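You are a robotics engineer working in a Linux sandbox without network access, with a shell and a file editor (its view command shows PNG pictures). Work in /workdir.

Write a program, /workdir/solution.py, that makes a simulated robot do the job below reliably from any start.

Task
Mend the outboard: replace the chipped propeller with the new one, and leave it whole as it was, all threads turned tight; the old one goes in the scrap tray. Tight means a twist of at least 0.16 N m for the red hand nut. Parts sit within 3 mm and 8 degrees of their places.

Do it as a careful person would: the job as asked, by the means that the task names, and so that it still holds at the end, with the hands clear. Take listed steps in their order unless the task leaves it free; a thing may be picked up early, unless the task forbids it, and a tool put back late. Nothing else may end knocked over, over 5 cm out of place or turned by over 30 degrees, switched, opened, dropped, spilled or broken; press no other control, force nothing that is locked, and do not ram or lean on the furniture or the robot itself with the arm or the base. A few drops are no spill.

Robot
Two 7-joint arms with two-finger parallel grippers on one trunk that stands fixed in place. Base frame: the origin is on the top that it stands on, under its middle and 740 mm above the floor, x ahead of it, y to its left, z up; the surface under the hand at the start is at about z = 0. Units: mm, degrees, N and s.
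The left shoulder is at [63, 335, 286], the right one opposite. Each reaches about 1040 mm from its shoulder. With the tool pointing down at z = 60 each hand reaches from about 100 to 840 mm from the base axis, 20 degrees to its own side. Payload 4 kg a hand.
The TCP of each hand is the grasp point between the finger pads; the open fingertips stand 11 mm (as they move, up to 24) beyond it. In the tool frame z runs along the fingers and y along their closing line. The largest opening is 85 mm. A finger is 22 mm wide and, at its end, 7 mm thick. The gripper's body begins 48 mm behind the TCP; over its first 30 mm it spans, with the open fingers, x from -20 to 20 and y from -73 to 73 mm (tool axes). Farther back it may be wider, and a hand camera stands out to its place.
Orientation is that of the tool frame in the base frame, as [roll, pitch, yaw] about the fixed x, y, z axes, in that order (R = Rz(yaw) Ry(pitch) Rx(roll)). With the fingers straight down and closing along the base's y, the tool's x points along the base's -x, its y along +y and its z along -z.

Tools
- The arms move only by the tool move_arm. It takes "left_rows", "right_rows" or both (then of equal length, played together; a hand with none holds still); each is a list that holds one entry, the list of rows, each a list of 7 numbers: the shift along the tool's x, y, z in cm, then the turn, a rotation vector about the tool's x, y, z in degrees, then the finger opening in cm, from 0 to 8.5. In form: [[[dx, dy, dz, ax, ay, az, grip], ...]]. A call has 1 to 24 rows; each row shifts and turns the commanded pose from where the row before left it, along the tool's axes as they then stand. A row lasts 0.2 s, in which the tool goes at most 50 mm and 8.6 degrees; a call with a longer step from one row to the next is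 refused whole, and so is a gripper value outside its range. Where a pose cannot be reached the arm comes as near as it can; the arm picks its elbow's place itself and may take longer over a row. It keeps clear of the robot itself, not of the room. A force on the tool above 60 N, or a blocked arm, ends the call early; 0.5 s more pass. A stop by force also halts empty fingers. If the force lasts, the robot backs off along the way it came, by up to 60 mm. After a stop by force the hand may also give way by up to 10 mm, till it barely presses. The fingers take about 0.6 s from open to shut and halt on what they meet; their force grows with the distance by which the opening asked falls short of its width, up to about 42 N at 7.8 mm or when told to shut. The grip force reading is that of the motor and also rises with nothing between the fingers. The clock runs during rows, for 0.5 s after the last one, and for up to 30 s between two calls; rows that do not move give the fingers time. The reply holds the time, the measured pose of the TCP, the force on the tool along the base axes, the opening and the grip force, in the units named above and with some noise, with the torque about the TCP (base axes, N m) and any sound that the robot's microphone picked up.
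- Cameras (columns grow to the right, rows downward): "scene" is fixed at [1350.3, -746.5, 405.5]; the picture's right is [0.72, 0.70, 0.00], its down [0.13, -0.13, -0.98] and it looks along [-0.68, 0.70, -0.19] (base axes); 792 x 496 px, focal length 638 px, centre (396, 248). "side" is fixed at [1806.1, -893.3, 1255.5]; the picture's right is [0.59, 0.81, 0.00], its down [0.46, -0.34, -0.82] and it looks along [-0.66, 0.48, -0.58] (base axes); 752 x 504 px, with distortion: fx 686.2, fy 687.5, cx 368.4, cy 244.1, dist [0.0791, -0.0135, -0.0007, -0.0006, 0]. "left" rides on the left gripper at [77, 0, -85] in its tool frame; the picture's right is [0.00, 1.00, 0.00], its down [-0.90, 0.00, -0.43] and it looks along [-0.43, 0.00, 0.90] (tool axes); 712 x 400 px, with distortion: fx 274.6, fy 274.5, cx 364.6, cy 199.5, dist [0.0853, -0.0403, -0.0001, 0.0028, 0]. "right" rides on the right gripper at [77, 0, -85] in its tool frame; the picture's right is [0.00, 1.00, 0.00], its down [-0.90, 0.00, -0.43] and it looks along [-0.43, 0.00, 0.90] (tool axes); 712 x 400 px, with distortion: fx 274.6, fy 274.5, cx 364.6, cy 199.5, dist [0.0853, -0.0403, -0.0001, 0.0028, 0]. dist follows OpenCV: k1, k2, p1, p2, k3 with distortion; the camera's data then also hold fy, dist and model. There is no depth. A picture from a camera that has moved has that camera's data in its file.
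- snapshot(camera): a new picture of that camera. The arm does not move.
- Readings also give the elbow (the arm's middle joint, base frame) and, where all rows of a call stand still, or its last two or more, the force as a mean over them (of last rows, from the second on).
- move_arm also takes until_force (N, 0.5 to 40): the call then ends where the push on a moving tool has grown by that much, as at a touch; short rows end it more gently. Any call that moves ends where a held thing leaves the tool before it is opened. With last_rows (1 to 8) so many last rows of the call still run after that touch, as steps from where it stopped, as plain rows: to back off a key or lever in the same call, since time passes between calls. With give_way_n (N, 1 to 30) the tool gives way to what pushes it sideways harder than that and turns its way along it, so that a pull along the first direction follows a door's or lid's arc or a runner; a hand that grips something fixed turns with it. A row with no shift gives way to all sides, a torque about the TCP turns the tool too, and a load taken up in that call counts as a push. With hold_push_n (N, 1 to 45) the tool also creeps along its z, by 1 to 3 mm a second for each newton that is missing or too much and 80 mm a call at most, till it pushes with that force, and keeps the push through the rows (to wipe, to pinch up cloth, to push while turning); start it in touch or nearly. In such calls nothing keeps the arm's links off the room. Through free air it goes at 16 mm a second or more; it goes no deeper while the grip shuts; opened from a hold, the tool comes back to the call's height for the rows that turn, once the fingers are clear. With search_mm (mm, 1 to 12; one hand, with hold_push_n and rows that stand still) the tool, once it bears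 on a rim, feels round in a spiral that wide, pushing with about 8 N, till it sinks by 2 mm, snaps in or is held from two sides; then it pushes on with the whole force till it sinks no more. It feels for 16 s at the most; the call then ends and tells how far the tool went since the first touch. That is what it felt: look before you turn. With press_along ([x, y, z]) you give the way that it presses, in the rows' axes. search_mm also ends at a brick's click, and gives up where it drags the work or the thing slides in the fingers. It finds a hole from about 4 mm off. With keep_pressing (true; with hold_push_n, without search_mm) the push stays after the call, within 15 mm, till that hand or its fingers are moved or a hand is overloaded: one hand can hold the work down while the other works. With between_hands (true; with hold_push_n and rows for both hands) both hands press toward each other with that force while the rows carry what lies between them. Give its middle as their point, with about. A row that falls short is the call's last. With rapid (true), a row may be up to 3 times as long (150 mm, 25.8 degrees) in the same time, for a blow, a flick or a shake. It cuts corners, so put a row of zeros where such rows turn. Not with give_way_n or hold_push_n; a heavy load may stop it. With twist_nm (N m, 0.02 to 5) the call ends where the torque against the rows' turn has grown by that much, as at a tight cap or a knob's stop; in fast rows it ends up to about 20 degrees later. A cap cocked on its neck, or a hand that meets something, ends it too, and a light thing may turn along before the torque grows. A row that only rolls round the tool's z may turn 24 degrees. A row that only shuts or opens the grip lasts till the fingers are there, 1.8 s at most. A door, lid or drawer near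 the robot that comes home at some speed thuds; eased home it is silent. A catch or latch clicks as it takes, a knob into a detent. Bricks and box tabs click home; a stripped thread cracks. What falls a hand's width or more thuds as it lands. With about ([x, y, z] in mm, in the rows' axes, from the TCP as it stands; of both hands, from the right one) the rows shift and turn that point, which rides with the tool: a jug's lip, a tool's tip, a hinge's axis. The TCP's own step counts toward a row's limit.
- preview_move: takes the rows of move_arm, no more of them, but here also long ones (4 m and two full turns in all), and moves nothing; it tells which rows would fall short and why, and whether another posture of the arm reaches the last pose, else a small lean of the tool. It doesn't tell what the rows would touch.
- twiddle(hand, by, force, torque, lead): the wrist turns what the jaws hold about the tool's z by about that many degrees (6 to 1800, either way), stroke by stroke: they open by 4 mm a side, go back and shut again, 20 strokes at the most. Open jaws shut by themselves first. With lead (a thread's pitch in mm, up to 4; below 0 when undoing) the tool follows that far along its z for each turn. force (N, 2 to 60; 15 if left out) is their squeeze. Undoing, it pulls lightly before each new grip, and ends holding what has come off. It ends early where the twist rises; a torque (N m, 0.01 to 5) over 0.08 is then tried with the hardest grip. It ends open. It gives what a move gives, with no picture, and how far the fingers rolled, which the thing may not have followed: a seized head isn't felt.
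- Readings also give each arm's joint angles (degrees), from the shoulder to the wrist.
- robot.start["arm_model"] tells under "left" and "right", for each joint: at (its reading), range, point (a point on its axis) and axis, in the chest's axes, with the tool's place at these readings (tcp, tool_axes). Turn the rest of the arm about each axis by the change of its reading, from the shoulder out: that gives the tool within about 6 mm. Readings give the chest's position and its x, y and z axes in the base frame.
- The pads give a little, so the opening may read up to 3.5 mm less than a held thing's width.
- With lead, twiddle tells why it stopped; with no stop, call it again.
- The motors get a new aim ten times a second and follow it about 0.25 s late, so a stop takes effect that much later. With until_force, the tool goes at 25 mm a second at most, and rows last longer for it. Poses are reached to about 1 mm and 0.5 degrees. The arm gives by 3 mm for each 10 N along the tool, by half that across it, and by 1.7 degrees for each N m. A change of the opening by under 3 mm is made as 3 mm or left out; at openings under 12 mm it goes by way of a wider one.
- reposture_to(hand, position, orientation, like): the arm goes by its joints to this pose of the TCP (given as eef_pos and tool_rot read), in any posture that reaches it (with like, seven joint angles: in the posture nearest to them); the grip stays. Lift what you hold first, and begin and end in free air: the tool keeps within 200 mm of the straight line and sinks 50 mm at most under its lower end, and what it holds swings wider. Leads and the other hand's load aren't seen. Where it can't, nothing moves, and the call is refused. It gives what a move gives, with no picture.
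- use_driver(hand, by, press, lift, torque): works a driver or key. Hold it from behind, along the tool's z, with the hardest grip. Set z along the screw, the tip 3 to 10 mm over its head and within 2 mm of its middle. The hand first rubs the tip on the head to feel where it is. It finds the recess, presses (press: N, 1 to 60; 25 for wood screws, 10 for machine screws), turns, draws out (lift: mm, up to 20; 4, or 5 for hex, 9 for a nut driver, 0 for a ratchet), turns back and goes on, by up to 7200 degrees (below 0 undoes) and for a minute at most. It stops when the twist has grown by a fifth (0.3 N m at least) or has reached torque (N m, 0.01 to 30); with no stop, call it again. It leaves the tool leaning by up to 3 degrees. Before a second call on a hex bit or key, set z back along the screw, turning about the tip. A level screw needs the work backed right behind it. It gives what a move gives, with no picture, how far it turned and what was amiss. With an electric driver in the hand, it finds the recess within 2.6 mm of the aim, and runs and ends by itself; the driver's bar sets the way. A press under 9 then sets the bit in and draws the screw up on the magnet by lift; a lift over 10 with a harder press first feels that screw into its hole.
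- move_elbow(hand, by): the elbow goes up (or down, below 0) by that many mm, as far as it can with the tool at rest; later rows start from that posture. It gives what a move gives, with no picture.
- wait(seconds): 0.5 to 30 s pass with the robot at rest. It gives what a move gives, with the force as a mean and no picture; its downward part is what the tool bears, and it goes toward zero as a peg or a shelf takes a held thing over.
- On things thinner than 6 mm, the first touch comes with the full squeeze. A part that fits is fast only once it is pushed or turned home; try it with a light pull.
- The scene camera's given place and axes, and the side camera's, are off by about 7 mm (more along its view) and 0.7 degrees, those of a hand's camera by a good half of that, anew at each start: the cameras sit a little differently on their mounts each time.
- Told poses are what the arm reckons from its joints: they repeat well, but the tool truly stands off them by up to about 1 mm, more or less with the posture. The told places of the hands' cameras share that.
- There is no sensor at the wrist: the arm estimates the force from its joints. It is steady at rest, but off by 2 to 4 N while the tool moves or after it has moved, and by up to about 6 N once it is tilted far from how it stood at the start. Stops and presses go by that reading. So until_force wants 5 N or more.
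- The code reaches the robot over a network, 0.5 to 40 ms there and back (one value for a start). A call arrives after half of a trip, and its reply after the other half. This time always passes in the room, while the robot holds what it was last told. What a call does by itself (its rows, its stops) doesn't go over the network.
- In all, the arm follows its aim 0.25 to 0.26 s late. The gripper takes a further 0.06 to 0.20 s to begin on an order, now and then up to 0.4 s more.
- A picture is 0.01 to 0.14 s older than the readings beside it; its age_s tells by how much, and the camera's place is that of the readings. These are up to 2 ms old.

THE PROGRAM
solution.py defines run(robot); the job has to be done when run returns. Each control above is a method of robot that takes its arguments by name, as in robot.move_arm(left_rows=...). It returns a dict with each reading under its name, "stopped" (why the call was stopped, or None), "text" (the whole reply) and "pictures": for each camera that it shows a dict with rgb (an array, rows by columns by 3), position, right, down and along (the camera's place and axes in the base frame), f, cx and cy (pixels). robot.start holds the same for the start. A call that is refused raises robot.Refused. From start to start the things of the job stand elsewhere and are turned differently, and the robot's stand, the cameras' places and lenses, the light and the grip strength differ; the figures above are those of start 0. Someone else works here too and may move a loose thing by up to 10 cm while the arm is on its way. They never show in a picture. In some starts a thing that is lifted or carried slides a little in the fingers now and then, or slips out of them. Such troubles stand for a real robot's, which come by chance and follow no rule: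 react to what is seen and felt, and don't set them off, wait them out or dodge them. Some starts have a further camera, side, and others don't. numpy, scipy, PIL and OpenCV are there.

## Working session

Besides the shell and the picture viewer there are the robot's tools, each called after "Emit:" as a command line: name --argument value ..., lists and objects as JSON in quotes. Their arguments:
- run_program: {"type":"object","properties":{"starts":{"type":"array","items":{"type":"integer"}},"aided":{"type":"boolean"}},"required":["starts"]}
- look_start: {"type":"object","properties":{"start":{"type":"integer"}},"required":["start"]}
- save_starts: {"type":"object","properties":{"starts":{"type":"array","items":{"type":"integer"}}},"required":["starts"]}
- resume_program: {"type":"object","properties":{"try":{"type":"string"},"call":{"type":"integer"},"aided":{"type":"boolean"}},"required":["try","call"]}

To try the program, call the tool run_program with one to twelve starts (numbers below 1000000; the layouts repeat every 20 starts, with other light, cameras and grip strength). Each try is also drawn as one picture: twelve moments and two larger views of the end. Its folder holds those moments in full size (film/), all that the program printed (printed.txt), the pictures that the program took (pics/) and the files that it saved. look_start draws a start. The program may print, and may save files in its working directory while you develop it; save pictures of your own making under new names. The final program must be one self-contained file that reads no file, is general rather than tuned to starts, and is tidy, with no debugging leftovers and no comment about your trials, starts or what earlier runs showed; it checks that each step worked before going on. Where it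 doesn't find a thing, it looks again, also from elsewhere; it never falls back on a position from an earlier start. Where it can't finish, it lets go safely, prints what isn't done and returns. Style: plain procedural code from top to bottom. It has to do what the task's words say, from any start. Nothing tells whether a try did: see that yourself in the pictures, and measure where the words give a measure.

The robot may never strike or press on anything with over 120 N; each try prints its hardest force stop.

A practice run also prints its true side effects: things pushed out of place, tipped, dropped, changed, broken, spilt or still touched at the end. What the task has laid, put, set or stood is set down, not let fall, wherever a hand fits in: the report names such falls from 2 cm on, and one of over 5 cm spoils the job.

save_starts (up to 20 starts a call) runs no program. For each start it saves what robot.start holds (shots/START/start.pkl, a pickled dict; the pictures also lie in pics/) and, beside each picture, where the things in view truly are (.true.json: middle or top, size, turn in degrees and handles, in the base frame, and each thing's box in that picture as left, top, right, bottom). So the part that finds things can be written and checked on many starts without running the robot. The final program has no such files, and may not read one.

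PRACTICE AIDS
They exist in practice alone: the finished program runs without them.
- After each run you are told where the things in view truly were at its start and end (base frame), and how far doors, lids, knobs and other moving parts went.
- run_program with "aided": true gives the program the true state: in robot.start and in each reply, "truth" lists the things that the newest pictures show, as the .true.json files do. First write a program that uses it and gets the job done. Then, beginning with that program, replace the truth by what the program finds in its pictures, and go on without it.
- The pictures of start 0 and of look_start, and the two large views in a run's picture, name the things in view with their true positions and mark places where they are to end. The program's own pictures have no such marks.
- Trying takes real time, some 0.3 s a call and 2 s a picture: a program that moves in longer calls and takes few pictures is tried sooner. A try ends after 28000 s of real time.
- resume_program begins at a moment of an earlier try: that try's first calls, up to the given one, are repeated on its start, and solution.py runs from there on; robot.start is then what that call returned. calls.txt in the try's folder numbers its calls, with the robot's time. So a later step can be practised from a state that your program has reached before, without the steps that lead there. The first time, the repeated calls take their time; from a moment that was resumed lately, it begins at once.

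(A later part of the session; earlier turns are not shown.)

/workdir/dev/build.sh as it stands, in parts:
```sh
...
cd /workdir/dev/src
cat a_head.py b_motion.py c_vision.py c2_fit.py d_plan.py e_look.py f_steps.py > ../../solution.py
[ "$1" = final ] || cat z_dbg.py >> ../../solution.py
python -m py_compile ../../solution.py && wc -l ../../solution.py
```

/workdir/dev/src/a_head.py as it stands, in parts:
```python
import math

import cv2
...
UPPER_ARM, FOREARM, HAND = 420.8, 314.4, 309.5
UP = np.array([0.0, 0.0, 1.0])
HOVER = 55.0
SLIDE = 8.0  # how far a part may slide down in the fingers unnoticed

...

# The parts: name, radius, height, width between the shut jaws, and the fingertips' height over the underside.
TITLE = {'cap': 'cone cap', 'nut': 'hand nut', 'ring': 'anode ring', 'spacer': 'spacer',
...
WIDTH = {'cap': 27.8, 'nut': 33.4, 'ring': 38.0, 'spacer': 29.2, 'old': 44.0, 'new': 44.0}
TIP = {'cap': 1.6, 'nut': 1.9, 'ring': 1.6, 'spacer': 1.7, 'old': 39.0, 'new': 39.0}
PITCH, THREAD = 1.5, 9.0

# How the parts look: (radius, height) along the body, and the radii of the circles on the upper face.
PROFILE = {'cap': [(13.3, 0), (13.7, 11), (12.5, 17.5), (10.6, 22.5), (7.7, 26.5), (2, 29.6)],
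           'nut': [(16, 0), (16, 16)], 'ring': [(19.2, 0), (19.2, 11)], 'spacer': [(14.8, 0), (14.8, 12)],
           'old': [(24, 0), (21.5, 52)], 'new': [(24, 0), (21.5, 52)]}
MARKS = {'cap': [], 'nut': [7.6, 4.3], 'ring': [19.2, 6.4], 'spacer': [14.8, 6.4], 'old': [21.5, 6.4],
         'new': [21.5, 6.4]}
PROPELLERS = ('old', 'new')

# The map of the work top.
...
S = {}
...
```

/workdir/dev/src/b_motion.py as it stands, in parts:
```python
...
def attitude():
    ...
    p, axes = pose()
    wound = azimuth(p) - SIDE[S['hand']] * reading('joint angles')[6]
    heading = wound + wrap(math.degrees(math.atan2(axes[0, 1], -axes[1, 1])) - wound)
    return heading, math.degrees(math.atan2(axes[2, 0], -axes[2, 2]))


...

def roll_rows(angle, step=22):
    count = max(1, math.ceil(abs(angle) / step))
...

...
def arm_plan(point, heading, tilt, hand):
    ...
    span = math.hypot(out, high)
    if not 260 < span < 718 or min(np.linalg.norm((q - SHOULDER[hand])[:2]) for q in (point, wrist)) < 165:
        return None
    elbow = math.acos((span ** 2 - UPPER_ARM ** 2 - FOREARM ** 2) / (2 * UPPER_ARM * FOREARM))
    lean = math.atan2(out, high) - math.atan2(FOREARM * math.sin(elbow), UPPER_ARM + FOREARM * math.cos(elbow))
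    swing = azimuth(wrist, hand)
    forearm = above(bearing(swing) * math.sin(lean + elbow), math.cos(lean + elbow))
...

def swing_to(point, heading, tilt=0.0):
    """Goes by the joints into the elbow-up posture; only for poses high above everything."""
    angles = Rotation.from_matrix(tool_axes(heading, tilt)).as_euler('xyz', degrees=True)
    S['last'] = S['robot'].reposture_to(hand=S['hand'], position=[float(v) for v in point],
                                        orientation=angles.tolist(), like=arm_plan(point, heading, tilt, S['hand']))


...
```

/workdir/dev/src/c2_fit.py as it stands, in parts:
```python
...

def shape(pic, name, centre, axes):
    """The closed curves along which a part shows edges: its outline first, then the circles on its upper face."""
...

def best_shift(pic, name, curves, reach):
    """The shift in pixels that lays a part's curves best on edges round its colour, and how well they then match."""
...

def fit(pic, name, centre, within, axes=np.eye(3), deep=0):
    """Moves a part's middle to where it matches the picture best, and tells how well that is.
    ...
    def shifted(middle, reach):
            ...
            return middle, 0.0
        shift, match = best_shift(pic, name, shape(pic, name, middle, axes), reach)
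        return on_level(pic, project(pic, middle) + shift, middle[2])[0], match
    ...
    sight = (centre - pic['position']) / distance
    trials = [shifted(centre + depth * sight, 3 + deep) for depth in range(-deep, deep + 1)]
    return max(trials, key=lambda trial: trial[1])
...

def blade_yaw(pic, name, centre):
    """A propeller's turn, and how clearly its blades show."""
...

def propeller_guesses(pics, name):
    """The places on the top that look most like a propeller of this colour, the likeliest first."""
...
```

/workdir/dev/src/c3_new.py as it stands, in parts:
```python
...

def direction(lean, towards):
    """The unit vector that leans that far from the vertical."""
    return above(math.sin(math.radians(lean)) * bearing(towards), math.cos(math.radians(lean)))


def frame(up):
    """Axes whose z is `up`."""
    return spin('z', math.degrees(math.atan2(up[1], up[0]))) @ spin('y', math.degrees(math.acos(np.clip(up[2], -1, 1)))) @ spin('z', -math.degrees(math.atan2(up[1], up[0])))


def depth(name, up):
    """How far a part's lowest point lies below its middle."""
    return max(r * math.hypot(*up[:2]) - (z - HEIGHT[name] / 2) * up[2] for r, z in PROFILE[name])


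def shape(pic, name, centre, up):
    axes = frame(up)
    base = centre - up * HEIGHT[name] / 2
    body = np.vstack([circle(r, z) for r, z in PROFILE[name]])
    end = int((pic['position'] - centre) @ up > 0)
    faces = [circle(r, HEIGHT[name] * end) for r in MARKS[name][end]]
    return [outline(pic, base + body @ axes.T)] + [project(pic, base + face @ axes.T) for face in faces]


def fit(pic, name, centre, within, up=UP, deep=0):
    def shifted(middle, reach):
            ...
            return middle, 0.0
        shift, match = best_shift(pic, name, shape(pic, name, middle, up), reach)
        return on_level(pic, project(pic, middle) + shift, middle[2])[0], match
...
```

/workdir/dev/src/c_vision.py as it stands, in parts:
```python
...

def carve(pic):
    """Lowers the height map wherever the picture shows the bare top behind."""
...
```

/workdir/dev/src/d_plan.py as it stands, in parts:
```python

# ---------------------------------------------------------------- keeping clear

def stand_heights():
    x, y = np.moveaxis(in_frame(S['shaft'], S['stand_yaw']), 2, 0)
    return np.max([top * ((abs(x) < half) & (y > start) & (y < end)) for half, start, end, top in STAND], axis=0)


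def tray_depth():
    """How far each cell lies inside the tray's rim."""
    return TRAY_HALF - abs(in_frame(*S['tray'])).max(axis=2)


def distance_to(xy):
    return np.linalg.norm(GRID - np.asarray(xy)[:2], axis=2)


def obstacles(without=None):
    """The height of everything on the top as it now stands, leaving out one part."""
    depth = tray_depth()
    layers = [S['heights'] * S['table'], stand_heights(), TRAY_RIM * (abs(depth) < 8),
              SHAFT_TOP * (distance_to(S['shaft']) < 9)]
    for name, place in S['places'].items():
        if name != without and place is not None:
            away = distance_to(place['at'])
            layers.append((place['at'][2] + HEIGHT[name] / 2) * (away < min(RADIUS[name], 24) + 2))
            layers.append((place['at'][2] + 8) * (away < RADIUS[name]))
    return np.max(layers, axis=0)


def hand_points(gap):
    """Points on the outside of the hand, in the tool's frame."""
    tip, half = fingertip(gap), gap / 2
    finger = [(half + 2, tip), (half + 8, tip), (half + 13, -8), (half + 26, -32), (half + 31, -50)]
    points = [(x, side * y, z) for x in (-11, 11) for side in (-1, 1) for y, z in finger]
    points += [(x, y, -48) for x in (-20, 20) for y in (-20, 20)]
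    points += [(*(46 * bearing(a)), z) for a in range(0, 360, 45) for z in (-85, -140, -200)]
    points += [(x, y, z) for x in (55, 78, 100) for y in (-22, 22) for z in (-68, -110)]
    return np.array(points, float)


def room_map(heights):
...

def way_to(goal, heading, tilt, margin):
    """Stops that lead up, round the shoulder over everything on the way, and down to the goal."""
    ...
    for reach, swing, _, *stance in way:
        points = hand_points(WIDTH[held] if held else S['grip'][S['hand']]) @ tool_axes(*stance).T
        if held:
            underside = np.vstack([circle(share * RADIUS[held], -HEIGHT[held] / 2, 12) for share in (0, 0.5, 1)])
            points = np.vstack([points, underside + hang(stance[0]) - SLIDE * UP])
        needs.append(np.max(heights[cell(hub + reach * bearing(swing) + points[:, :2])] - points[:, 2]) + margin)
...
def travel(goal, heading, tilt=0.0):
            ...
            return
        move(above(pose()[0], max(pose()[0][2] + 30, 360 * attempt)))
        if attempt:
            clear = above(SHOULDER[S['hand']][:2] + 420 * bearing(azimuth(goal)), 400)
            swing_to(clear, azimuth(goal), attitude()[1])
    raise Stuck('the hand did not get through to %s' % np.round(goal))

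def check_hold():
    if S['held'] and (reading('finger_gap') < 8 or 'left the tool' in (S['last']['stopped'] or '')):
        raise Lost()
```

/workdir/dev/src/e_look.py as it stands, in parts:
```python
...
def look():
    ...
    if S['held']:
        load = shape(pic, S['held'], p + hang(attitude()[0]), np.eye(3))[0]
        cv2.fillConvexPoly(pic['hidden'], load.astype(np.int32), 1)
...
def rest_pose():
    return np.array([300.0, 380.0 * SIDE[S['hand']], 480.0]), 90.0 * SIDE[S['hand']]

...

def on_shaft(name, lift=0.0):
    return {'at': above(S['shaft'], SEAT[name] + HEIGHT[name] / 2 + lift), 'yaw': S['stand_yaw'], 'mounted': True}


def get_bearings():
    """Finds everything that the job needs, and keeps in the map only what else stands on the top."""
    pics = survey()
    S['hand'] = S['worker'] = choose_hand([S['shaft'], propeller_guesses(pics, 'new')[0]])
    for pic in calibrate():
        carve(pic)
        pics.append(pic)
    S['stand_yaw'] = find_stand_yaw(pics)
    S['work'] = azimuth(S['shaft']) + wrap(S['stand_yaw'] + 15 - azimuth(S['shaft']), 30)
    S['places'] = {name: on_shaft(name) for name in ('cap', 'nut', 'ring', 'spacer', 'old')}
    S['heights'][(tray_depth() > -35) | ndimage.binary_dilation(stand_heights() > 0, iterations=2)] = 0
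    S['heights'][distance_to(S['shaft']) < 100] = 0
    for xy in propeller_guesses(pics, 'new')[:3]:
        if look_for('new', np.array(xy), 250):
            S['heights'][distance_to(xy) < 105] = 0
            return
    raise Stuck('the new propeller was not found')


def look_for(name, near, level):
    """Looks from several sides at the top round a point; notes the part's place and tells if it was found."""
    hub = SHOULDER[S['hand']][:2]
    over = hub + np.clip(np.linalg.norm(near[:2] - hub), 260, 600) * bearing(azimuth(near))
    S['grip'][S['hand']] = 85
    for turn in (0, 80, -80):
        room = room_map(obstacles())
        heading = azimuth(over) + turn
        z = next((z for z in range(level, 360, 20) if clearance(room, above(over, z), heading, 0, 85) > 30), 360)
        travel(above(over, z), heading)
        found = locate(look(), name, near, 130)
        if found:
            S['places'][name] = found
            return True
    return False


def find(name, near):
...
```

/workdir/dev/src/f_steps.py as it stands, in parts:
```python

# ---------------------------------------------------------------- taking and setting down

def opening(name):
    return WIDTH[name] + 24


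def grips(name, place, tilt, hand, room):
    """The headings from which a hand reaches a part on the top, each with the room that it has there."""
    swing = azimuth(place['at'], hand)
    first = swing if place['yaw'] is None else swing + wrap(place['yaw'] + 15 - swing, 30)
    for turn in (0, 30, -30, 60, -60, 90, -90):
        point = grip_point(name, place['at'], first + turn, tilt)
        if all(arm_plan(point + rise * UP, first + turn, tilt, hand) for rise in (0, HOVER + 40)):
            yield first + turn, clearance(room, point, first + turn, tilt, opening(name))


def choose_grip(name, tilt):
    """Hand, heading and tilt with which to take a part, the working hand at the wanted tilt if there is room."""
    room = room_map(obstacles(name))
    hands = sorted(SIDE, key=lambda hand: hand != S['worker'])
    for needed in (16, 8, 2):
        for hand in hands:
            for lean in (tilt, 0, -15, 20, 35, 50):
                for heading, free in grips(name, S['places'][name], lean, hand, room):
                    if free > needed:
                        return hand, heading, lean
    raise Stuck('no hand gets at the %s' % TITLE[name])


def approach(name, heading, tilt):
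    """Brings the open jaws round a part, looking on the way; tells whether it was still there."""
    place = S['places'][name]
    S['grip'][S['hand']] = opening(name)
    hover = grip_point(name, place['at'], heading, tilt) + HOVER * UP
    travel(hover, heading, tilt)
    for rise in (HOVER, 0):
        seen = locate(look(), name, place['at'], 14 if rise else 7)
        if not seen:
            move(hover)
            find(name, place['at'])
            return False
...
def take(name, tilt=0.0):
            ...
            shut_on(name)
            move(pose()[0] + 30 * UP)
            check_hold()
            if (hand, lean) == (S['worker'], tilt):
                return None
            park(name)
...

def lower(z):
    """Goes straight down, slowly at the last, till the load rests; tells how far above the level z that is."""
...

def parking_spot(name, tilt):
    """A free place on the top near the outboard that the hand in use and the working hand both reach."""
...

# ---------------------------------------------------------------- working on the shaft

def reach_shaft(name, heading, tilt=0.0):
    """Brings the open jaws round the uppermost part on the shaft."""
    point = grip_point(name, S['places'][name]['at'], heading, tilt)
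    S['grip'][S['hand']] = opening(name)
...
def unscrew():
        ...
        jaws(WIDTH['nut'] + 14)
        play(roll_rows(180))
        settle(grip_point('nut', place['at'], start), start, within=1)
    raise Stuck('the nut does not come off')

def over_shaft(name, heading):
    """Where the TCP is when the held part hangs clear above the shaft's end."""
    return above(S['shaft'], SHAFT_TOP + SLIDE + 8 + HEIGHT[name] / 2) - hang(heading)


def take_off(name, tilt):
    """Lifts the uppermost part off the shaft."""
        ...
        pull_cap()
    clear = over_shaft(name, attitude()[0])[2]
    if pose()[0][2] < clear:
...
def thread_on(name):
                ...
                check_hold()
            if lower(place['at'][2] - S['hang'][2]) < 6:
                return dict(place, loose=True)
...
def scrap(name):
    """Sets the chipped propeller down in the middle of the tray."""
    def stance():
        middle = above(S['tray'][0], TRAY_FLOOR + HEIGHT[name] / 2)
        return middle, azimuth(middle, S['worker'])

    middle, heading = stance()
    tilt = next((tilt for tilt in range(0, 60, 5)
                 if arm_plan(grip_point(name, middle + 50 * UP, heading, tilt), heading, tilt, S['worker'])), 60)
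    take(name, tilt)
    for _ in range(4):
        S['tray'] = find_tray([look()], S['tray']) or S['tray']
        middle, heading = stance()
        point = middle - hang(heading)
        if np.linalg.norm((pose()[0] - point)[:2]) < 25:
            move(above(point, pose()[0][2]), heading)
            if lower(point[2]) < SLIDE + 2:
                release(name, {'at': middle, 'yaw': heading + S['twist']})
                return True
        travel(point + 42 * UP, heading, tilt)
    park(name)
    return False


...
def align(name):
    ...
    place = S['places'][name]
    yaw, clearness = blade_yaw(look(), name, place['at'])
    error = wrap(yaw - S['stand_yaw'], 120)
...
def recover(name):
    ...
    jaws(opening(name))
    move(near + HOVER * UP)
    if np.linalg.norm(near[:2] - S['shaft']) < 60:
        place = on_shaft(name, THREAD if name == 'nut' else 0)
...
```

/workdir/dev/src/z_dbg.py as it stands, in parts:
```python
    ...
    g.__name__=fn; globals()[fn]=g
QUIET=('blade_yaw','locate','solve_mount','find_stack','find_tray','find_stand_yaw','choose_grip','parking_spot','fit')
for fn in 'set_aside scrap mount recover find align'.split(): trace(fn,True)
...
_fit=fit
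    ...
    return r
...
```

```bash
cd /workdir/dev/src; rm -f c3_new.py.bak; mv c3_new.py ../c3_new.py; python - <<'E'
def sub(p, pairs):
    s=open(p).read()
    for a,b in pairs:
        assert s.count(a)==1,(p,a,s.count(a))
        s=s.replace(a,b)
    open(p,'w').write(s)
sub('a_head.py',[
("UP = np.array([0.0, 0.0, 1.0])\n","CAMERA = np.array([77.0, 0.0, -85.0])\nUP = np.array([0.0, 0.0, 1.0])\n"),
("""# How the parts look: (radius, height) along the body, and the radii of the circles on the upper face.
""","""# How the parts look: (radius, height) along the body, and the radii of the circles on the lower and upper face.
"""),
("""MARKS = {'cap': [], 'nut': [7.6, 4.3], 'ring': [19.2, 6.4], 'spacer': [14.8, 6.4], 'old': [21.5, 6.4],
         'new': [21.5, 6.4]}
PROPELLERS = ('old', 'new')
""","""MARKS = {'cap': ([], []), 'nut': ([4.4], [7.6, 4.3]), 'ring': ([19.2, 6.4], [19.2, 6.4]),
         'spacer': ([14.8, 6.4], [14.8, 6.4]), 'old': ([24, 6.4], [21.5, 6.4]), 'new': ([24, 6.4], [21.5, 6.4])}
PROPELLERS = ('old', 'new')
EITHER_WAY_UP = ('ring', 'spacer', 'old')
"""),
])
sub('b_motion.py',[
("""    wound = azimuth(p) - SIDE[S['hand']] * reading('joint angles')[6]
""","""    wound = azimuth(p) - SIDE[S['hand']] * sum(reading('joint angles')[4::2])
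"""),
("""def roll_rows(""","""def back_off():
    p, axes = pose()
    move(p - HOVER * axes[:, 2])


def roll_rows("""),
("""def swing_to(point, heading, tilt=0.0):
    \"\"\"Goes by the joints into the elbow-up posture; only for poses high above everything.\"\"\"
    angles = Rotation.from_matrix(tool_axes(heading, tilt)).as_euler('xyz', degrees=True)
    S['last'] = S['robot'].reposture_to(hand=S['hand'], position=[float(v) for v in point],
                                        orientation=angles.tolist(), like=arm_plan(point, heading, tilt, S['hand']))
""","""def swing_to(point, heading, tilt=0.0, wrist=()):
    \"\"\"Goes by the joints into the elbow-up posture; only for poses high above everything.\"\"\"
    angles = Rotation.from_matrix(tool_axes(heading, tilt)).as_euler('xyz', degrees=True)
    like = arm_plan(point, heading, tilt, S['hand'])[:7 - len(wrist)] + list(wrist)
    S['last'] = S['robot'].reposture_to(hand=S['hand'], position=[float(v) for v in point],
                                        orientation=angles.tolist(), like=like)


def unwind():
    \"\"\"Takes the hand up high and the arm back into its plain posture.\"\"\"
    swing = azimuth(pose()[0])
    move(above(pose()[0], max(pose()[0][2], 380)))
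    swing_to(above(SHOULDER[S['hand']][:2] + 420 * bearing(swing), 420), swing)
"""),
("""    if not 260 < span < 718 or min(np.linalg.norm((q - SHOULDER[hand])[:2]) for q in (point, wrist)) < 165:
        return None
""","""    if not 260 < span < 718 or min(np.linalg.norm((q - SHOULDER[hand])[:2]) for q in (point, wrist)) < 165:
        return None
    if np.linalg.norm(wrist[:2] - REST[:2] * (1, -SIDE[hand])) < 200:
        return None
"""),
])
sub('a_head.py',[("HOVER = 55.0\n","REST = np.array([300.0, 380.0, 480.0])  # where the idle left hand waits; the right one waits opposite\nHOVER = 55.0\n")])

s=open('c2_fit.py').read()
a=s.index("def shape("); b=s.index("def best_shift(")
s=s[:a]+'''def direction(lean, towards):
    """The unit vector that leans that far from the vertical."""
    return above(math.sin(math.radians(lean)) * bearing(towards), math.cos(math.radians(lean)))


def frame(up):
    """Axes whose z is `up`."""
    towards = spin('z', math.degrees(math.atan2(up[1], up[0])))
    return towards @ spin('y', math.degrees(math.acos(np.clip(up[2], -1, 1)))) @ towards.T


def depth(name, up):
    """How far a part's lowest point lies below its middle when its axis points along `up`."""
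    return max(r * math.hypot(*up[:2]) - (z - HEIGHT[name] / 2) * up[2] for r, z in PROFILE[name])


def shape(pic, name, centre, up):
    """The closed curves along which a part shows edges: its outline first, then the circles on the face in view."""
    base, axes, end = centre - up * HEIGHT[name] / 2, frame(up), int((pic['position'] - centre) @ up > 0)
    body = np.vstack([circle(r, z) for r, z in PROFILE[name]])
    faces = [circle(r, HEIGHT[name] * end) for r in MARKS[name][end]]
    return [outline(pic, base + body @ axes.T)] + [project(pic, base + face @ axes.T) for face in faces]


'''+s[b:]
s=s.replace("def fit(pic, name, centre, within, axes=np.eye(3), deep=0):","def fit(pic, name, centre, within, up=UP, deep=0):").replace("shape(pic, name, middle, axes), reach","shape(pic, name, middle, up), reach")
s=s.replace("trials = [shifted(centre + depth * sight, 3 + deep) for depth in range(-deep, deep + 1)]","trials = [shifted(centre + further * sight, 3 + deep) for further in range(-deep, deep + 1)]")
a=s.index("def blade_yaw("); b=s.index("def propeller_guesses(")
s=s[:a]+'''def blade_yaw(pic, name, place):
    """A propeller's turn, and how clearly its blades show."""
    evidence, axes = pic[name] - pic['top'], frame(place['up'])
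    cover = [sample(evidence, project(pic, place['at'] + blades(yaw) @ axes.T)).mean() for yaw in range(120)]
    cover = ndimage.gaussian_filter1d(cover, 3, mode='wrap')
    return float(cover.argmax()), np.ptp(cover) * (cover.max() > 0.4)


def scan(pic, name):
    """The places on the top where the picture seems to show a part, upright or lying, each with its match."""
    lying = {'cap': [direction(110, towards) for towards in range(0, 360, 45)], 'old': [], 'new': []}
    ups = [UP] + lying.get(name, [direction(90, towards) for towards in range(0, 180, 45)])
    coloured = ndimage.maximum_filter(ground_view(pic, name, 0.7 * HEIGHT[name]), size=5) > 0.9
    near = distance_to(pic['position']) < 1.3 * pic['position'][2]
    spots = GRID[::5, ::5][(coloured & near & ndimage.binary_dilation(S['table'], iterations=3))[::5, ::5]]
    return [max((fit(pic, name, above(xy, floor_at(xy) + depth(name, up)), 30, up) for up in ups),
                key=lambda trial: trial[1]) for xy in spots]


def crossing(pics, fits, guess):
    """The point nearest to the lines of sight from each picture through the middle fitted in it."""
    left, right = 1e-3 * np.eye(3), 1e-3 * guess
    for pic, (centre, match) in zip(pics, fits):
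        sight = (centre - pic['position']) / np.linalg.norm(centre - pic['position'])
        across = (np.eye(3) - np.outer(sight, sight)) * match ** 2
        left, right = left + across, right + across @ centre
    return np.linalg.solve(left, right)


def fit_pose(pics, name, near):
    """Middle and axis of a part that lies anyhow near a point, and how well they match these pictures."""
    def trial(up, centre, within):
        centre = crossing(pics, [fit(pic, name, centre, within, up) for pic in pics], centre)
        return {'at': centre, 'up': up, 'match': np.mean([fit(pic, name, centre, 0, up)[1] for pic in pics])}

    def refined(place):
        for step in (10, 5, 5):
            ups = [frame(place['up']) @ direction(step, towards) for towards in range(0, 360, 60)]
            place = max((trial(up, place['at'], 3) for up in ups + [place['up']]), key=lambda other: other['match'])
        return place

    ups = [direction(lean, towards) for lean in range(0, 91 if name in ('nut', 'ring', 'spacer') else 181, 22)
           for towards in np.linspace(0, 360, 1 + int(14 * math.sin(math.radians(lean))), endpoint=False)]
    rough = sorted((trial(up, near, 30 if name in PROPELLERS else 18) for up in ups), key=lambda place: -place['match'])
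    return max(map(refined, rough[:4]), key=lambda place: place['match'])


def shows_brass(pics, place):
    """Whether the nut's face that looks along the place's axis bears the broad brass ring of its upper side."""
    ring = place['at'] + circle(6.4, HEIGHT['nut'] / 2) @ frame(place['up']).T
    return np.mean([sample(pic['nut'], project(pic, ring)).mean() for pic in pics]) < 0.45


'''+s[b:]
open('c2_fit.py','w').write(s)

sub('c_vision.py',[("""def carve(pic):""","""def distance_to(xy):
    return np.linalg.norm(GRID - np.asarray(xy)[:2], axis=2)


def carve(pic):""")])

s=open('d_plan.py').read()
a=s.index("def way_to(")
s='''

# ---------------------------------------------------------------- keeping clear

def solids(without=None):
    """What stands on the top, as upright boxes with round corners: x, y, turn, half sizes, rounding, bottom, top."""
    shaft, yaw = S['shaft'], S['stand_yaw']
    boxes = [(*(shaft + (start + end) / 2 * bearing(yaw + 90)), yaw, half, (end - start) / 2, 0, 0, top)
             for half, start, end, top in STAND] + [(*shaft, 0, 0, 0, 6, 0, SHAFT_TOP)]
    middle, yaw = S['tray']
    boxes += [(*middle, yaw, TRAY_HALF, TRAY_HALF, 0, 0, TRAY_FLOOR)]
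    boxes += [(*(middle + TRAY_HALF * bearing(a)), a, 0, TRAY_HALF, 5, 0, TRAY_RIM) for a in yaw + np.arange(4) * 90]
    for name, place in S['places'].items():
        if name != without and place:
            (x, y, z), up = place['at'], place['up']
            boxes.append((x, y, 0, 0, 0, WIDTH[name] / 2 + 2, z - depth(name, up), z + depth(name, -up)))
            for turn in (-93, 27, 147) if name in PROPELLERS else ():
                out, thick = frame(up) @ above(52 * bearing(place['yaw'] + turn), -7), 13 + 35 * math.hypot(*up[:2])
                boxes.append((x + out[0], y + out[1], math.degrees(math.atan2(out[1], out[0])), 8, 0, 28,
                              z + out[2] - thick, z + out[2] + thick))
    return np.array(boxes, float)


def gaps(points, boxes):
    """How far each point is from each box, seen from above."""
    dx, dy = (np.asarray(points)[..., None, k] - boxes[:, k] for k in (0, 1))
    cos, sin = np.cos(np.radians(boxes[:, 2])), np.sin(np.radians(boxes[:, 2]))
    x, y = abs(dx * cos + dy * sin) - boxes[:, 3], abs(dy * cos - dx * sin) - boxes[:, 4]
    return np.hypot(np.maximum(x, 0), np.maximum(y, 0)) - boxes[:, 5]


def floor_at(xy):
    """The level of the board, the tray's floor or the top there."""
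    boxes = solids()
    return boxes[:, 7].max(initial=0, where=(gaps(xy, boxes) <= 0) & np.isin(boxes[:, 7], (BOARD_TOP, TRAY_FLOOR)))


def obstacles(without=None):
    """The height of everything on the top as it now stands, leaving out one part."""
    boxes = solids(without)
    return np.maximum(S['heights'] * S['table'], ((gaps(GRID, boxes) < 4) * boxes[:, 7]).max(axis=2))


def surroundings(without=None, floor=0.0):
    """The known boxes that rise above a floor, and for each level how far each cell is from anything else."""
    boxes, heights = solids(without), S['heights'] * S['table']
    return boxes[boxes[:, 7] > floor + 2], np.array([ndimage.distance_transform_edt(heights <= z) * CELL
                                                     for z in np.arange(0, TALLEST + 20, CELL)])


def box_clearance(boxes, points):
    return np.max([gaps(points, boxes), boxes[:, 6] - points[:, 2:], points[:, 2:] - boxes[:, 7]], axis=0).min()


def hand_points(gap):
    """Points on the outside of the hand, in the tool's frame; the first twenty lie on the fingers."""
    tip, half = fingertip(gap), gap / 2
    finger = [(half + 1, tip), (half + 8, tip), (half + 13, -8), (half + 26, -32), (half + 31, -50)]
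    points = [(x, side * y, z) for x in (-11, 11) for side in (-1, 1) for y, z in finger]
    points += [(x, y, -48) for x in (-20, 20) for y in (-20, 20)]
    points += [(*(52 * bearing(a)), z) for a in range(0, 360, 45) for z in (-80, -140, -200, -260, -320)]
    points += [(x, y, z) for x in (60, 92) for y in (-22, 22) for z in (-70, -105)]
    return np.array(points, float)


def hand_at(point, heading, tilt, gap):
    """Points on the hand at a pose, and round the forearm where it leaves the wrist."""
    axes = tool_axes(heading, tilt)
    return point + np.vstack([hand_points(gap) @ axes.T, circle(95, 40, 8) - HAND * axes[:, 2]])


def clearance(room, hand, point, heading, tilt, gap, run_in=0.0):
    """The room that a hand has as it comes down and then in along its fingers to a pose; none if out of reach."""
    back = -run_in * tool_axes(heading, tilt)[:, 2]
    if not all(arm_plan(point + shift, heading, tilt, hand) for shift in (0, back, back + 50 * UP)):
        return -1.0
    way = [0 * back, back / 2] + [back + rise * UP for rise in (0, 40, 80, 120)]
    points = (hand_at(point, heading, tilt, gap) + np.array(way)[:, None]).reshape(-1, 3)
    where = np.c_[np.maximum(points[:, 2] - 3, 0), points[:, :2] - GRID[0, 0]] / CELL
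    return min(box_clearance(room[0], points), ndimage.map_coordinates(room[1], where.T, order=1, mode='nearest').min())


def grip_point(name, place, heading, tilt=0.0):
    """Where the TCP is when the jaws hold a part: a propeller by the end of its hub, the others as low as they can."""
    at, up, lean = place['at'], place['up'], 11 * math.sin(math.radians(tilt))
    if name in PROPELLERS:
        tips = at + up * (13 if up[2] > 0 else -16) + 0.5 * abs(lean) * UP
    else:
        tips = at + (1.7 + abs(lean) - depth(name, up)) * UP
    return tips + above(0.8 * lean * bearing(heading), 0) - fingertip(WIDTH[name]) * tool_axes(heading, tilt)[:, 2]


def hang(heading, tilt=0.0):
    """From the TCP to the middle of the held part."""
    return tool_axes(heading, tilt) @ S['hang']


'''+s[a:]
s=s.replace("""        points = hand_points(WIDTH[held] if held else S['grip'][S['hand']]) @ tool_axes(*stance).T
""","""        points = hand_at(0, *stance, WIDTH[held] if held else S['grip'][S['hand']])
""").replace("underside + hang(stance[0]) - SLIDE * UP","underside + hang(*stance) - SLIDE * UP")
s=s.replace("""        move(above(pose()[0], max(pose()[0][2] + 30, 360 * attempt)))
        if attempt:
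            clear = above(SHOULDER[S['hand']][:2] + 420 * bearing(azimuth(goal)), 400)
            swing_to(clear, azimuth(goal), attitude()[1])
""","""        move(pose()[0] + 30 * UP)
        if attempt:
            unwind()
""")
s=s.replace("reading('finger_gap') < 8","reading('finger_gap') < 5")
open('d_plan.py','w').write(s)
sub('a_head.py',[("TIP = {'cap': 1.6, 'nut': 1.9, 'ring': 1.6, 'spacer': 1.7, 'old': 39.0, 'new': 39.0}\n",""),
("# The parts: name, radius, height, width between the shut jaws, and the fingertips' height over the underside.","# The parts: name, radius, height, and width between the shut jaws.")])

s=open('e_look.py').read()
s=s.replace("load = shape(pic, S['held'], p + hang(attitude()[0]), np.eye(3))[0]","load = shape(pic, S['held'], p + axes @ S['hang'], axes @ S['axis'])[0]")
s=s.replace("return np.array([300.0, 380.0 * SIDE[S['hand']], 480.0]), 90.0 * SIDE[S['hand']]","return REST * (1, SIDE[S['hand']], 1), 90.0 * SIDE[S['hand']]")
a=s.index("def on_shaft(")
s=s[:a]+'''def on_shaft(name, lift=0.0):
    return {'at': above(S['shaft'], SEAT[name] + HEIGHT[name] / 2 + lift), 'up': UP, 'yaw': S['stand_yaw'],
            'mounted': True}


def get_bearings():
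    """Finds everything that the job needs, and keeps in the map only what else stands on the top."""
    pics = survey()
    S['hand'] = S['worker'] = choose_hand([S['shaft'], propeller_guesses(pics, 'new')[0]])
    for pic in calibrate():
        carve(pic)
        pics.append(pic)
    S['stand_yaw'] = find_stand_yaw(pics)
    S['work'] = azimuth(S['shaft']) + wrap(S['stand_yaw'] + 15 - azimuth(S['shaft']), 30)
    S['places'] = {name: on_shaft(name) for name in ('cap', 'nut', 'ring', 'spacer', 'old')}
    S['heights'][(gaps(GRID, solids()).min(axis=2) < 28) | (distance_to(S['shaft']) < 100)] = 0
    guess = above(propeller_guesses(pics, 'new')[0], HEIGHT['new'] / 2)
    look_again('new', guess)
    for at in (guess, S['places']['new']['at']):
        if np.linalg.norm(at - S['places']['new']['at']) < 130:
            S['heights'][distance_to(at) < 105] = 0
    S['places']['new']['fresh'] = False


def viewpoint(room, hand, target, heading, lowest):
    """The nearest place from which a hand's camera has a free sight of a point, or None."""
    axes = tool_axes(heading)
    offsets = np.mgrid[-240:241:60, -240:241:60, lowest:400:40].reshape(3, -1).T
    ahead, aside, high = ((offsets @ axes + CAMERA) * (1, 1, -1)).T
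    in_picture = (ahead > -0.03 * high) & (ahead < 0.6 * high) & (abs(aside) < 0.7 * high)
    for offset in sorted(offsets[in_picture], key=np.linalg.norm):
        sight = offset + axes @ CAMERA
        line = target + np.linspace(25 * sight / np.linalg.norm(sight), sight, 25)
        if box_clearance(room[0], line) > 5 and clearance(room, hand, target + offset, heading, 0, 85) > 25:
            return target + offset
    return None


def pictures_of(target, lowest):
    """Up to three pictures of a point from different sides, by the hand that gets the most of them."""
    room, plans = surroundings(), []
    for hand in sorted(SIDE, key=lambda hand: hand != S['worker']):
        views = {}
        for turn in (90, -90, 0, 45, -45, 120, -120):
            heading = azimuth(target, hand) + turn
            point = viewpoint(room, hand, target, heading, lowest) if len(views) < 3 else None
            if point is not None:
                views[heading] = point
        plans.append((hand, views))
    hand, views = max(plans, key=lambda plan: len(plan[1]))
    pics = []
    if views:
        use(hand)
        S['grip'][hand] = 85
    for heading in sorted(views, reverse=bool(attitude()[0] > azimuth(target))):
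        travel(views[heading], heading)
        pics.append(look())
        carve(pics[-1])
    return pics


def is_free(name, at):
    """Whether no other part is known to be at a place."""
    return all(other == name or not place or np.linalg.norm(place['at'] - at) > (40 if other in PROPELLERS else 9)
               for other, place in S['places'].items())


def examine(name, near, pointing=UP):
    """Looks closely at a place; if the part is there, notes how it lies. `pointing` is its axis as last known."""
    pics = pictures_of(near, 80)
    if len(pics) < 2:
        return False
    place = dict(fit_pose(pics, name, near), yaw=0.0, fresh=True)
    at, up = place['at'], place['up']
    if name == 'nut' and not (shows_brass(pics, place) if up[2] > 0.7 else up @ pointing >= 0):
        place['up'] = -up
    if abs(up[2]) > math.cos(math.radians(9)):
        place['up'] = np.sign(place['up'][2]) * UP
        if abs(at[2] - HEIGHT[name] / 2 - floor_at(at)) < 5:
            at[2] = floor_at(at) + HEIGHT[name] / 2
    clearness = 1.0
    if name in PROPELLERS:
        place['yaw'], clearness = max((blade_yaw(pic, name, place) for pic in pics), key=lambda seen: seen[1])
    boxes = solids()
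    support = boxes[:, 7].max(initial=0, where=gaps(at, boxes) < RADIUS[name])
    if place['match'] > 0.24 and clearness > 0.3 and -7 < at[2] - depth(name, up) < support + 8 and is_free(name, at):
        S['places'][name] = place
        S['heights'][distance_to(at) < WIDTH[name] / 2 + 12] = 0
        return True
    return False


def find(name, near):
    """Searches for a part, first round a point, then round the outboard, then all over the top."""
    S['places'][name], tried = None, []
    round_stand = [S['shaft'] + spin('z', S['stand_yaw'])[:2, :2] @ xy for xy in ((-70, 60), (70, 60), (0, -130))]
    all_over = sorted(GRID[::25, ::25][S['table'][::25, ::25]], key=lambda xy: np.linalg.norm(xy - near[:2]))
    for spot in [near, *round_stand, *all_over]:
        pics = pictures_of(above(spot, 20), 240)
        if pics and name == 'old':
            S['tray'] = find_tray(pics, S['tray']) or S['tray']
        limit = len(tried) + 3
        for at, match in sorted((seen for pic in pics for seen in scan(pic, name)), key=lambda seen: -seen[1]):
            new = all(np.linalg.norm(at - other) > 18 for other in tried)
            if match > 0.2 and len(tried) < limit and new and is_free(name, at):
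                tried.append(at)
                if examine(name, at):
                    return
    raise Stuck('the %s was not found' % TITLE[name])


def look_again(name, near, pointing=UP):
    """Makes sure of where and how a part lies that should be near a point."""
    S['places'][name] = None
    if not examine(name, near, pointing):
        find(name, near)
'''
open('e_look.py','w').write(s)

s=open('f_steps.py').read()
b=s.index("def lower(")
s='''

# ---------------------------------------------------------------- taking and setting down

def opening(name):
    return WIDTH[name] + 24


def stands_right(name, place):
    return place['up'][2] == 1 or place['up'][2] == -1 and name in EITHER_WAY_UP


def grips(name, wanted):
    """The ways to take a part and, if need be, to set it down better: cost, hand, heading, tilt, gap and end tilt.

    A lying part is righted by taking it at one tilt and setting it down at another; an overturned nut takes two goes."""
    place = S['places'][name]
    up, slant = place['up'], math.hypot(*place['up'][:2])
    square = math.degrees(math.atan2(up[1], up[0])) if slant else place['yaw'] + 15
    for hand, turn, tilt in itertools.product(SIDE, range(-120, 121, 10), {wanted, -45, -25, 0, 20, 35, 50}):
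        swing = azimuth(place['at'], hand)
        heading = swing + wrap(square - swing, 30) + turn
        along, across = up[:2] @ bearing(heading), abs(up[:2] @ bearing(heading + 90))
        pitch = math.degrees(math.atan2(along, up[2]))
        pitch = wrap(pitch - 45, 360 if name in ('cap', 'nut') else 180) + 45
        end = tilt + (90 if pitch > 140 else pitch)
        cost = 0.01 * abs(turn) + 0.02 * abs(tilt - wanted) + 3 * (hand != S['worker'])
        if stands_right(name, place):
            cost += 4 * ((hand, tilt) != (S['worker'], wanted)) + (turn % 30 > 0)
        elif across < 0.2 and -55 < end < 70:
            cost += 10 * across + 0.1 * max(end - 50, 0) + 0.1 * abs(tilt) * (not slant and name == 'new')
        else:
            cost, end = cost + 6 + 8 * across * abs(along), tilt
        for gap in (opening(name), WIDTH[name] + 11) if across < 0.2 else (opening(name),):
            yield cost + 2 * (gap < opening(name)), hand, heading, tilt, gap, float(np.clip(end, -45, 56))


def choose_grip(name, wanted, blocked):
    """The grip with the most room at the least cost, leaving out those in which the hand has met something."""
    place = S['places'][name]
    floor = place['at'][2] - depth(name, place['up'])
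    room, best = surroundings(name, floor), (-np.inf, None)
    for cost, hand, heading, tilt, gap, end in sorted(grips(name, wanted)):
        if 12 - cost <= best[0]:
            break
        if not any(abs(wrap(heading - h)) < 15 and tilt == t for h, t in blocked):
            space = clearance(room, hand, grip_point(name, place, heading, tilt), heading, tilt, gap, HOVER)
            if space > 1 and min(space, 12) - cost > best[0]:
                best = (min(space, 12) - cost, (hand, heading, tilt, gap, end))
    if best[1] is None:
        raise Stuck('no hand gets at the %s' % TITLE[name])
    return best[1]


def still_there(name, reach):
    """Checks a part's place in a new picture and puts it right; tells whether the part was seen there."""
    place, pic = S['places'][name], look()
    at, match = fit(pic, name, place['at'], reach, place['up'])
    yaw, clearness = blade_yaw(pic, name, dict(place, at=at)) if name in PROPELLERS else (place['yaw'], 1.0)
    seen = match > 0.27 and clearness > 0.3
    if seen:
        place.update(at=at, yaw=yaw if reach > 10 else place['yaw'])
    return seen


def approach(name, heading, tilt, gap):
    """Brings the open jaws round a part, looking on the way; tells whether they got there."""
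    place, back = S['places'][name], -HOVER * tool_axes(heading, tilt)[:, 2]
    fresh, yaw = place.pop('fresh', False), place['yaw']
    S['grip'][S['hand']] = gap
    travel(grip_point(name, place, heading, tilt) + back, heading, tilt)
    if tilt > -30 and not still_there(name, 14) and not fresh:
        return False
    heading += wrap(place['yaw'] - yaw, 30)
    point = grip_point(name, place, heading, tilt)
    settle(point + back, heading, tilt, within=1.5)
    there = not move(point, heading, tilt, step=10, until_force=10) or np.linalg.norm(pose()[0] - point) < 4
    if there and (tilt < 0 or still_there(name, 7) or fresh):
        settle(grip_point(name, place, heading, tilt), heading, tilt)
        return True
    move(point + back)
    return False


def shut_on(name):
    """Grips a part, and notes how it hangs in the hand."""
    place, (heading, tilt) = S['places'][name], attitude()
    axes = tool_axes(heading, tilt)
    S['hang'], S['axis'] = axes.T @ (place['at'] - pose()[0]) * (1, 0, 1), axes.T @ place['up']
    S['twist'] = round((place['yaw'] - heading + 15) / 30) * 30 - 15
    jaws(0)
    S['held'] = name
    check_hold()
    if stands_right(name, place) and abs(reading('finger_gap') - WIDTH[name]) > 6:
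        raise Lost()


def note_sag():
    """Reads from a picture how far the held part has slid down in the upright fingers."""
    pic, heading = look(), attitude()[0]
    expected = pose()[0] + hang(heading)
    centre, match = fit(pic, S['held'], expected - 2 * UP, 9, deep=7)
    if match > 0.14:
        sight, ahead = centre - pic['position'], above(bearing(heading), 0)
        level = pic['position'][2] + sight[2] * ((expected - pic['position']) @ ahead) / (sight @ ahead)
        S['hang'][2] -= np.clip(level - expected[2], -14, 8) * (abs(level - expected[2]) > 1.5)


def turn_over(name):
    """Passes an overturned propeller to the other hand, which so holds it the right way up."""
    giver, middle, hung = S['hand'], np.array([420.0, 0.0, 450.0]), S['hang']
    taker, sideways = ('left' if giver == 'right' else 'right'), (-90, 90, 90)
    unwind()
    swing_to(middle - hang(-90 * SIDE[giver], 90), -90 * SIDE[giver], 90, sideways)
    check_hold()
    middle = pose()[0] + pose()[1] @ hung
    S['hand'], S['held'], S['hang'] = taker, None, np.array([0, 0, 13 + fingertip(WIDTH[name])])
    heading = -90 * SIDE[taker]
    point = middle - hang(heading, 90)
    jaws(85)
    swing_to(point + (0, 150 * SIDE[taker], 0), heading, 90, sideways)
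    settle(point + (0, 30 * SIDE[taker], 0), heading, 90)
    move(point, step=10, until_force=10)
    jaws(0)
    if abs(reading('finger_gap') - WIDTH[name]) > 6:
        jaws(85)
        giver, taker, S['hang'] = taker, giver, hung
    else:
        S['axis'] = -UP
    S['hand'] = giver
    jaws(85)
    move(pose()[0] + (0, 150 * SIDE[giver], 0))
    swing_to(*rest_pose())
    S['hand'], S['held'] = taker, name
    unwind()
    check_hold()


def take(name, wanted=0.0):
    """Leaves a part upright in the working hand at the wanted tilt; one that lies awkwardly is laid better first."""
    blocked = []
    for _ in range(12):
        place = S['places'][name]
        if place.get('mounted'):
            use(S['worker'])
            return take_off(name, wanted)
        hand, heading, tilt, gap, end = choose_grip(name, wanted, blocked)
        use(hand)
        if not approach(name, heading, tilt, gap):
            find(name, place['at'])
            blocked = blocked + [(heading, tilt)] if np.linalg.norm(S['places'][name]['at'] - place['at']) < 6 else []
            continue
        shut_on(name)
        move(pose()[0] + 8 * UP)
        back_off()
        check_hold()
        if stands_right(name, place) and (hand, tilt) == (S['worker'], wanted):
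            return None
        if name == 'new' and place['up'][2] == -1 and tilt == 0:
            turn_over(name)
        park(name, end)
        unwind()
        look_again(name, S['places'][name]['at'], S['places'][name]['up'])
        blocked = []
    raise Stuck('the %s could not be taken' % TITLE[name])


'''+s[b:]
a=s.index("def parking_spot("); b=s.index("# ---------------------------------------------------------------- working on the shaft")
s=s[:a]+'''def laid_down(name, xy, floor, heading, tilt):
    """The place of the held part when it is set down at a spot, and where the TCP then is."""
    up = tool_axes(heading, tilt) @ S['axis']
    at = above(xy, floor + depth(name, up))
    point = at - hang(heading, tilt)
    point[2] += max(0.0, floor + 1 - hand_at(point, heading, tilt, WIDTH[name])[:20, 2].min())
    return {'at': at, 'up': np.sign(up[2]) * UP if abs(up[2]) > 0.93 else up, 'yaw': heading + S['twist']}, point


def parking_spot(name, tilt):
    """A free spot on the top near the outboard that the working hand reaches, and the heading to get there with."""
    room, heights = surroundings(name), obstacles(name)
    free, low, inland = (ndimage.distance_transform_edt(m) * CELL for m in (heights == 0, heights < 70, S['table']))
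    score = (2 * np.minimum(free, RADIUS[name] + 55) + np.minimum(low, 140) + np.minimum(inland, 220)
             - 0.6 * distance_to(S['shaft']))
    reach = distance_to(SHOULDER[S['worker']])
    usable = (inland > 60) & (GRID[..., 0] > 150) & (reach > 290) & (reach < 650)
    turns = (0, 30, -30, 60, -60, 90, -90)
    for needed in (30, 12):
        spots = usable & (free > RADIUS[name] + needed + 8)
        for xy in GRID[spots][np.argsort(-score[spots])]:
            for heading in azimuth(xy) + np.array(turns[::-1] if tilt > 40 else turns):
                place, point = laid_down(name, xy, 0, heading, tilt)
                if (place['up'][:2] @ bearing(azimuth(xy)) > -0.2
                        and clearance(room, S['hand'], point, heading, tilt, opening(name)) > needed
                        and arm_plan(point + 110 * UP, heading, tilt, S['hand'])):
                    return xy, heading
    raise Stuck('there is no room to set the %s down' % TITLE[name])


def park(name, tilt=None):
    """Sets the held part down on a bare spot of the top, with the hand at this tilt or as it is."""
    tilt = round(attitude()[1] / 5) * 5 if tilt is None else tilt
    for _ in range(6):
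        xy, heading = parking_spot(name, tilt)
        place, point = laid_down(name, xy, 0, heading, tilt)
        travel(point + 110 * UP, heading, tilt)
        pic = look()
        spot = project(pic, above(xy, 0) + np.vstack([circle(r, 0) for r in (8, 16, 24, 32)]))
        if name in PROPELLERS or abs(tilt) > 42 or sample(np.maximum(pic['top'], pic['hidden']), spot).mean() > 0.8:
            move(point + 20 * UP)
            check_hold()
            if lower(point[2]) < SLIDE + 4:
                return release(name, place)
            move(point + 110 * UP)
        S['heights'][distance_to(xy) < 45] = 60
    raise Stuck('no bare spot was found for the %s' % TITLE[name])


'''+s[b:]
open('f_steps.py','w').write(s)
sub('f_steps.py',[
("point = grip_point(name, S['places'][name]['at'], heading, tilt)","point = grip_point(name, S['places'][name], heading, tilt)"),
("""        play(roll_rows(180))
        settle(grip_point('nut', place['at'], start), start, within=1)""","""        play(roll_rows(180))
        settle(grip_point('nut', place, start), start, within=1)"""),
("settle(grip_point('nut', place['at'], start), start, within=1)","settle(grip_point('nut', place, start), start, within=1)"),
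("def over_shaft(name, heading):","def over_shaft(name, heading, tilt=0.0):"),
("HEIGHT[name] / 2) - hang(heading)\n\n\ndef take_off","HEIGHT[name] / 2) - hang(heading, tilt)\n\n\ndef take_off"),
("clear = over_shaft(name, attitude()[0])[2]","clear = over_shaft(name, *attitude())[2]"),
("lower(place['at'][2] - S['hang'][2])","lower(place['at'][2] - hang(heading)[2])"),
("""    def stance():
        middle = above(S['tray'][0], TRAY_FLOOR + HEIGHT[name] / 2)
        return middle, azimuth(middle, S['worker'])

    middle, heading = stance()
    tilt = next((tilt for tilt in range(0, 60, 5)
                 if arm_plan(grip_point(name, middle + 50 * UP, heading, tilt), heading, tilt, S['worker'])), 60)
    take(name, tilt)
    for _ in range(4):
        S['tray'] = find_tray([look()], S['tray']) or S['tray']
        middle, heading = stance()
        point = middle - hang(heading)
        if np.linalg.norm((pose()[0] - point)[:2]) < 25:
            move(above(point, pose()[0][2]), heading)
            if lower(point[2]) < SLIDE + 2:
                release(name, {'at': middle, 'yaw': heading + S['twist']})
                return True
        travel(point + 42 * UP, heading, tilt)
    park(name)
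    return False
""","""    over_tray, heading = {'at': above(S['tray'][0], 80), 'up': UP}, azimuth(S['tray'][0], S['worker'])
    tilt = next((tilt for tilt in range(0, 60, 5)
                 if arm_plan(grip_point(name, over_tray, heading, tilt), heading, tilt, S['worker'])), 60)
    take(name, tilt)
    for _ in range(4):
        S['tray'] = find_tray([look()], S['tray']) or S['tray']
        place, point = laid_down(name, S['tray'][0], TRAY_FLOOR, heading, tilt)
        if np.linalg.norm((pose()[0] - point)[:2]) < 25:
            move(above(point, pose()[0][2]))
            if lower(point[2]) < SLIDE + 2:
                release(name, place)
                if not still_there(name, 14):
                    look_again(name, place['at'])
                return np.linalg.norm(S['places'][name]['at'] - place['at']) < 20
        travel(point + 42 * UP, heading, tilt)
    park(name)
    return False
"""),
("blade_yaw(look(), name, place['at'])","blade_yaw(look(), name, place)"),
("""    move(near + HOVER * UP)
    if np.linalg""","""    back_off()
    if np.linalg"""),
])
sub('a_head.py',[("import math\n","import itertools\nimport math\n")])
sub('z_dbg.py',[
("QUIET=('blade_yaw','locate','solve_mount','find_stack','find_tray','find_stand_yaw','choose_grip','parking_spot','fit')","QUIET=('fit_pose','shows_brass','examine','still_there','solve_mount','find_stack','find_tray','find_stand_yaw','choose_grip','parking_spot','fit')"),
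("'set_aside scrap mount recover find align'","'set_aside scrap mount recover find align turn_over'"),
("calibrate look_for'","calibrate unwind'"),
("in('calibrate','thread_on',","in('calibrate','still_there',"),
])
E
cd /workdir; sh dev/build.sh
```

```text
1448 ../../solution.py
```

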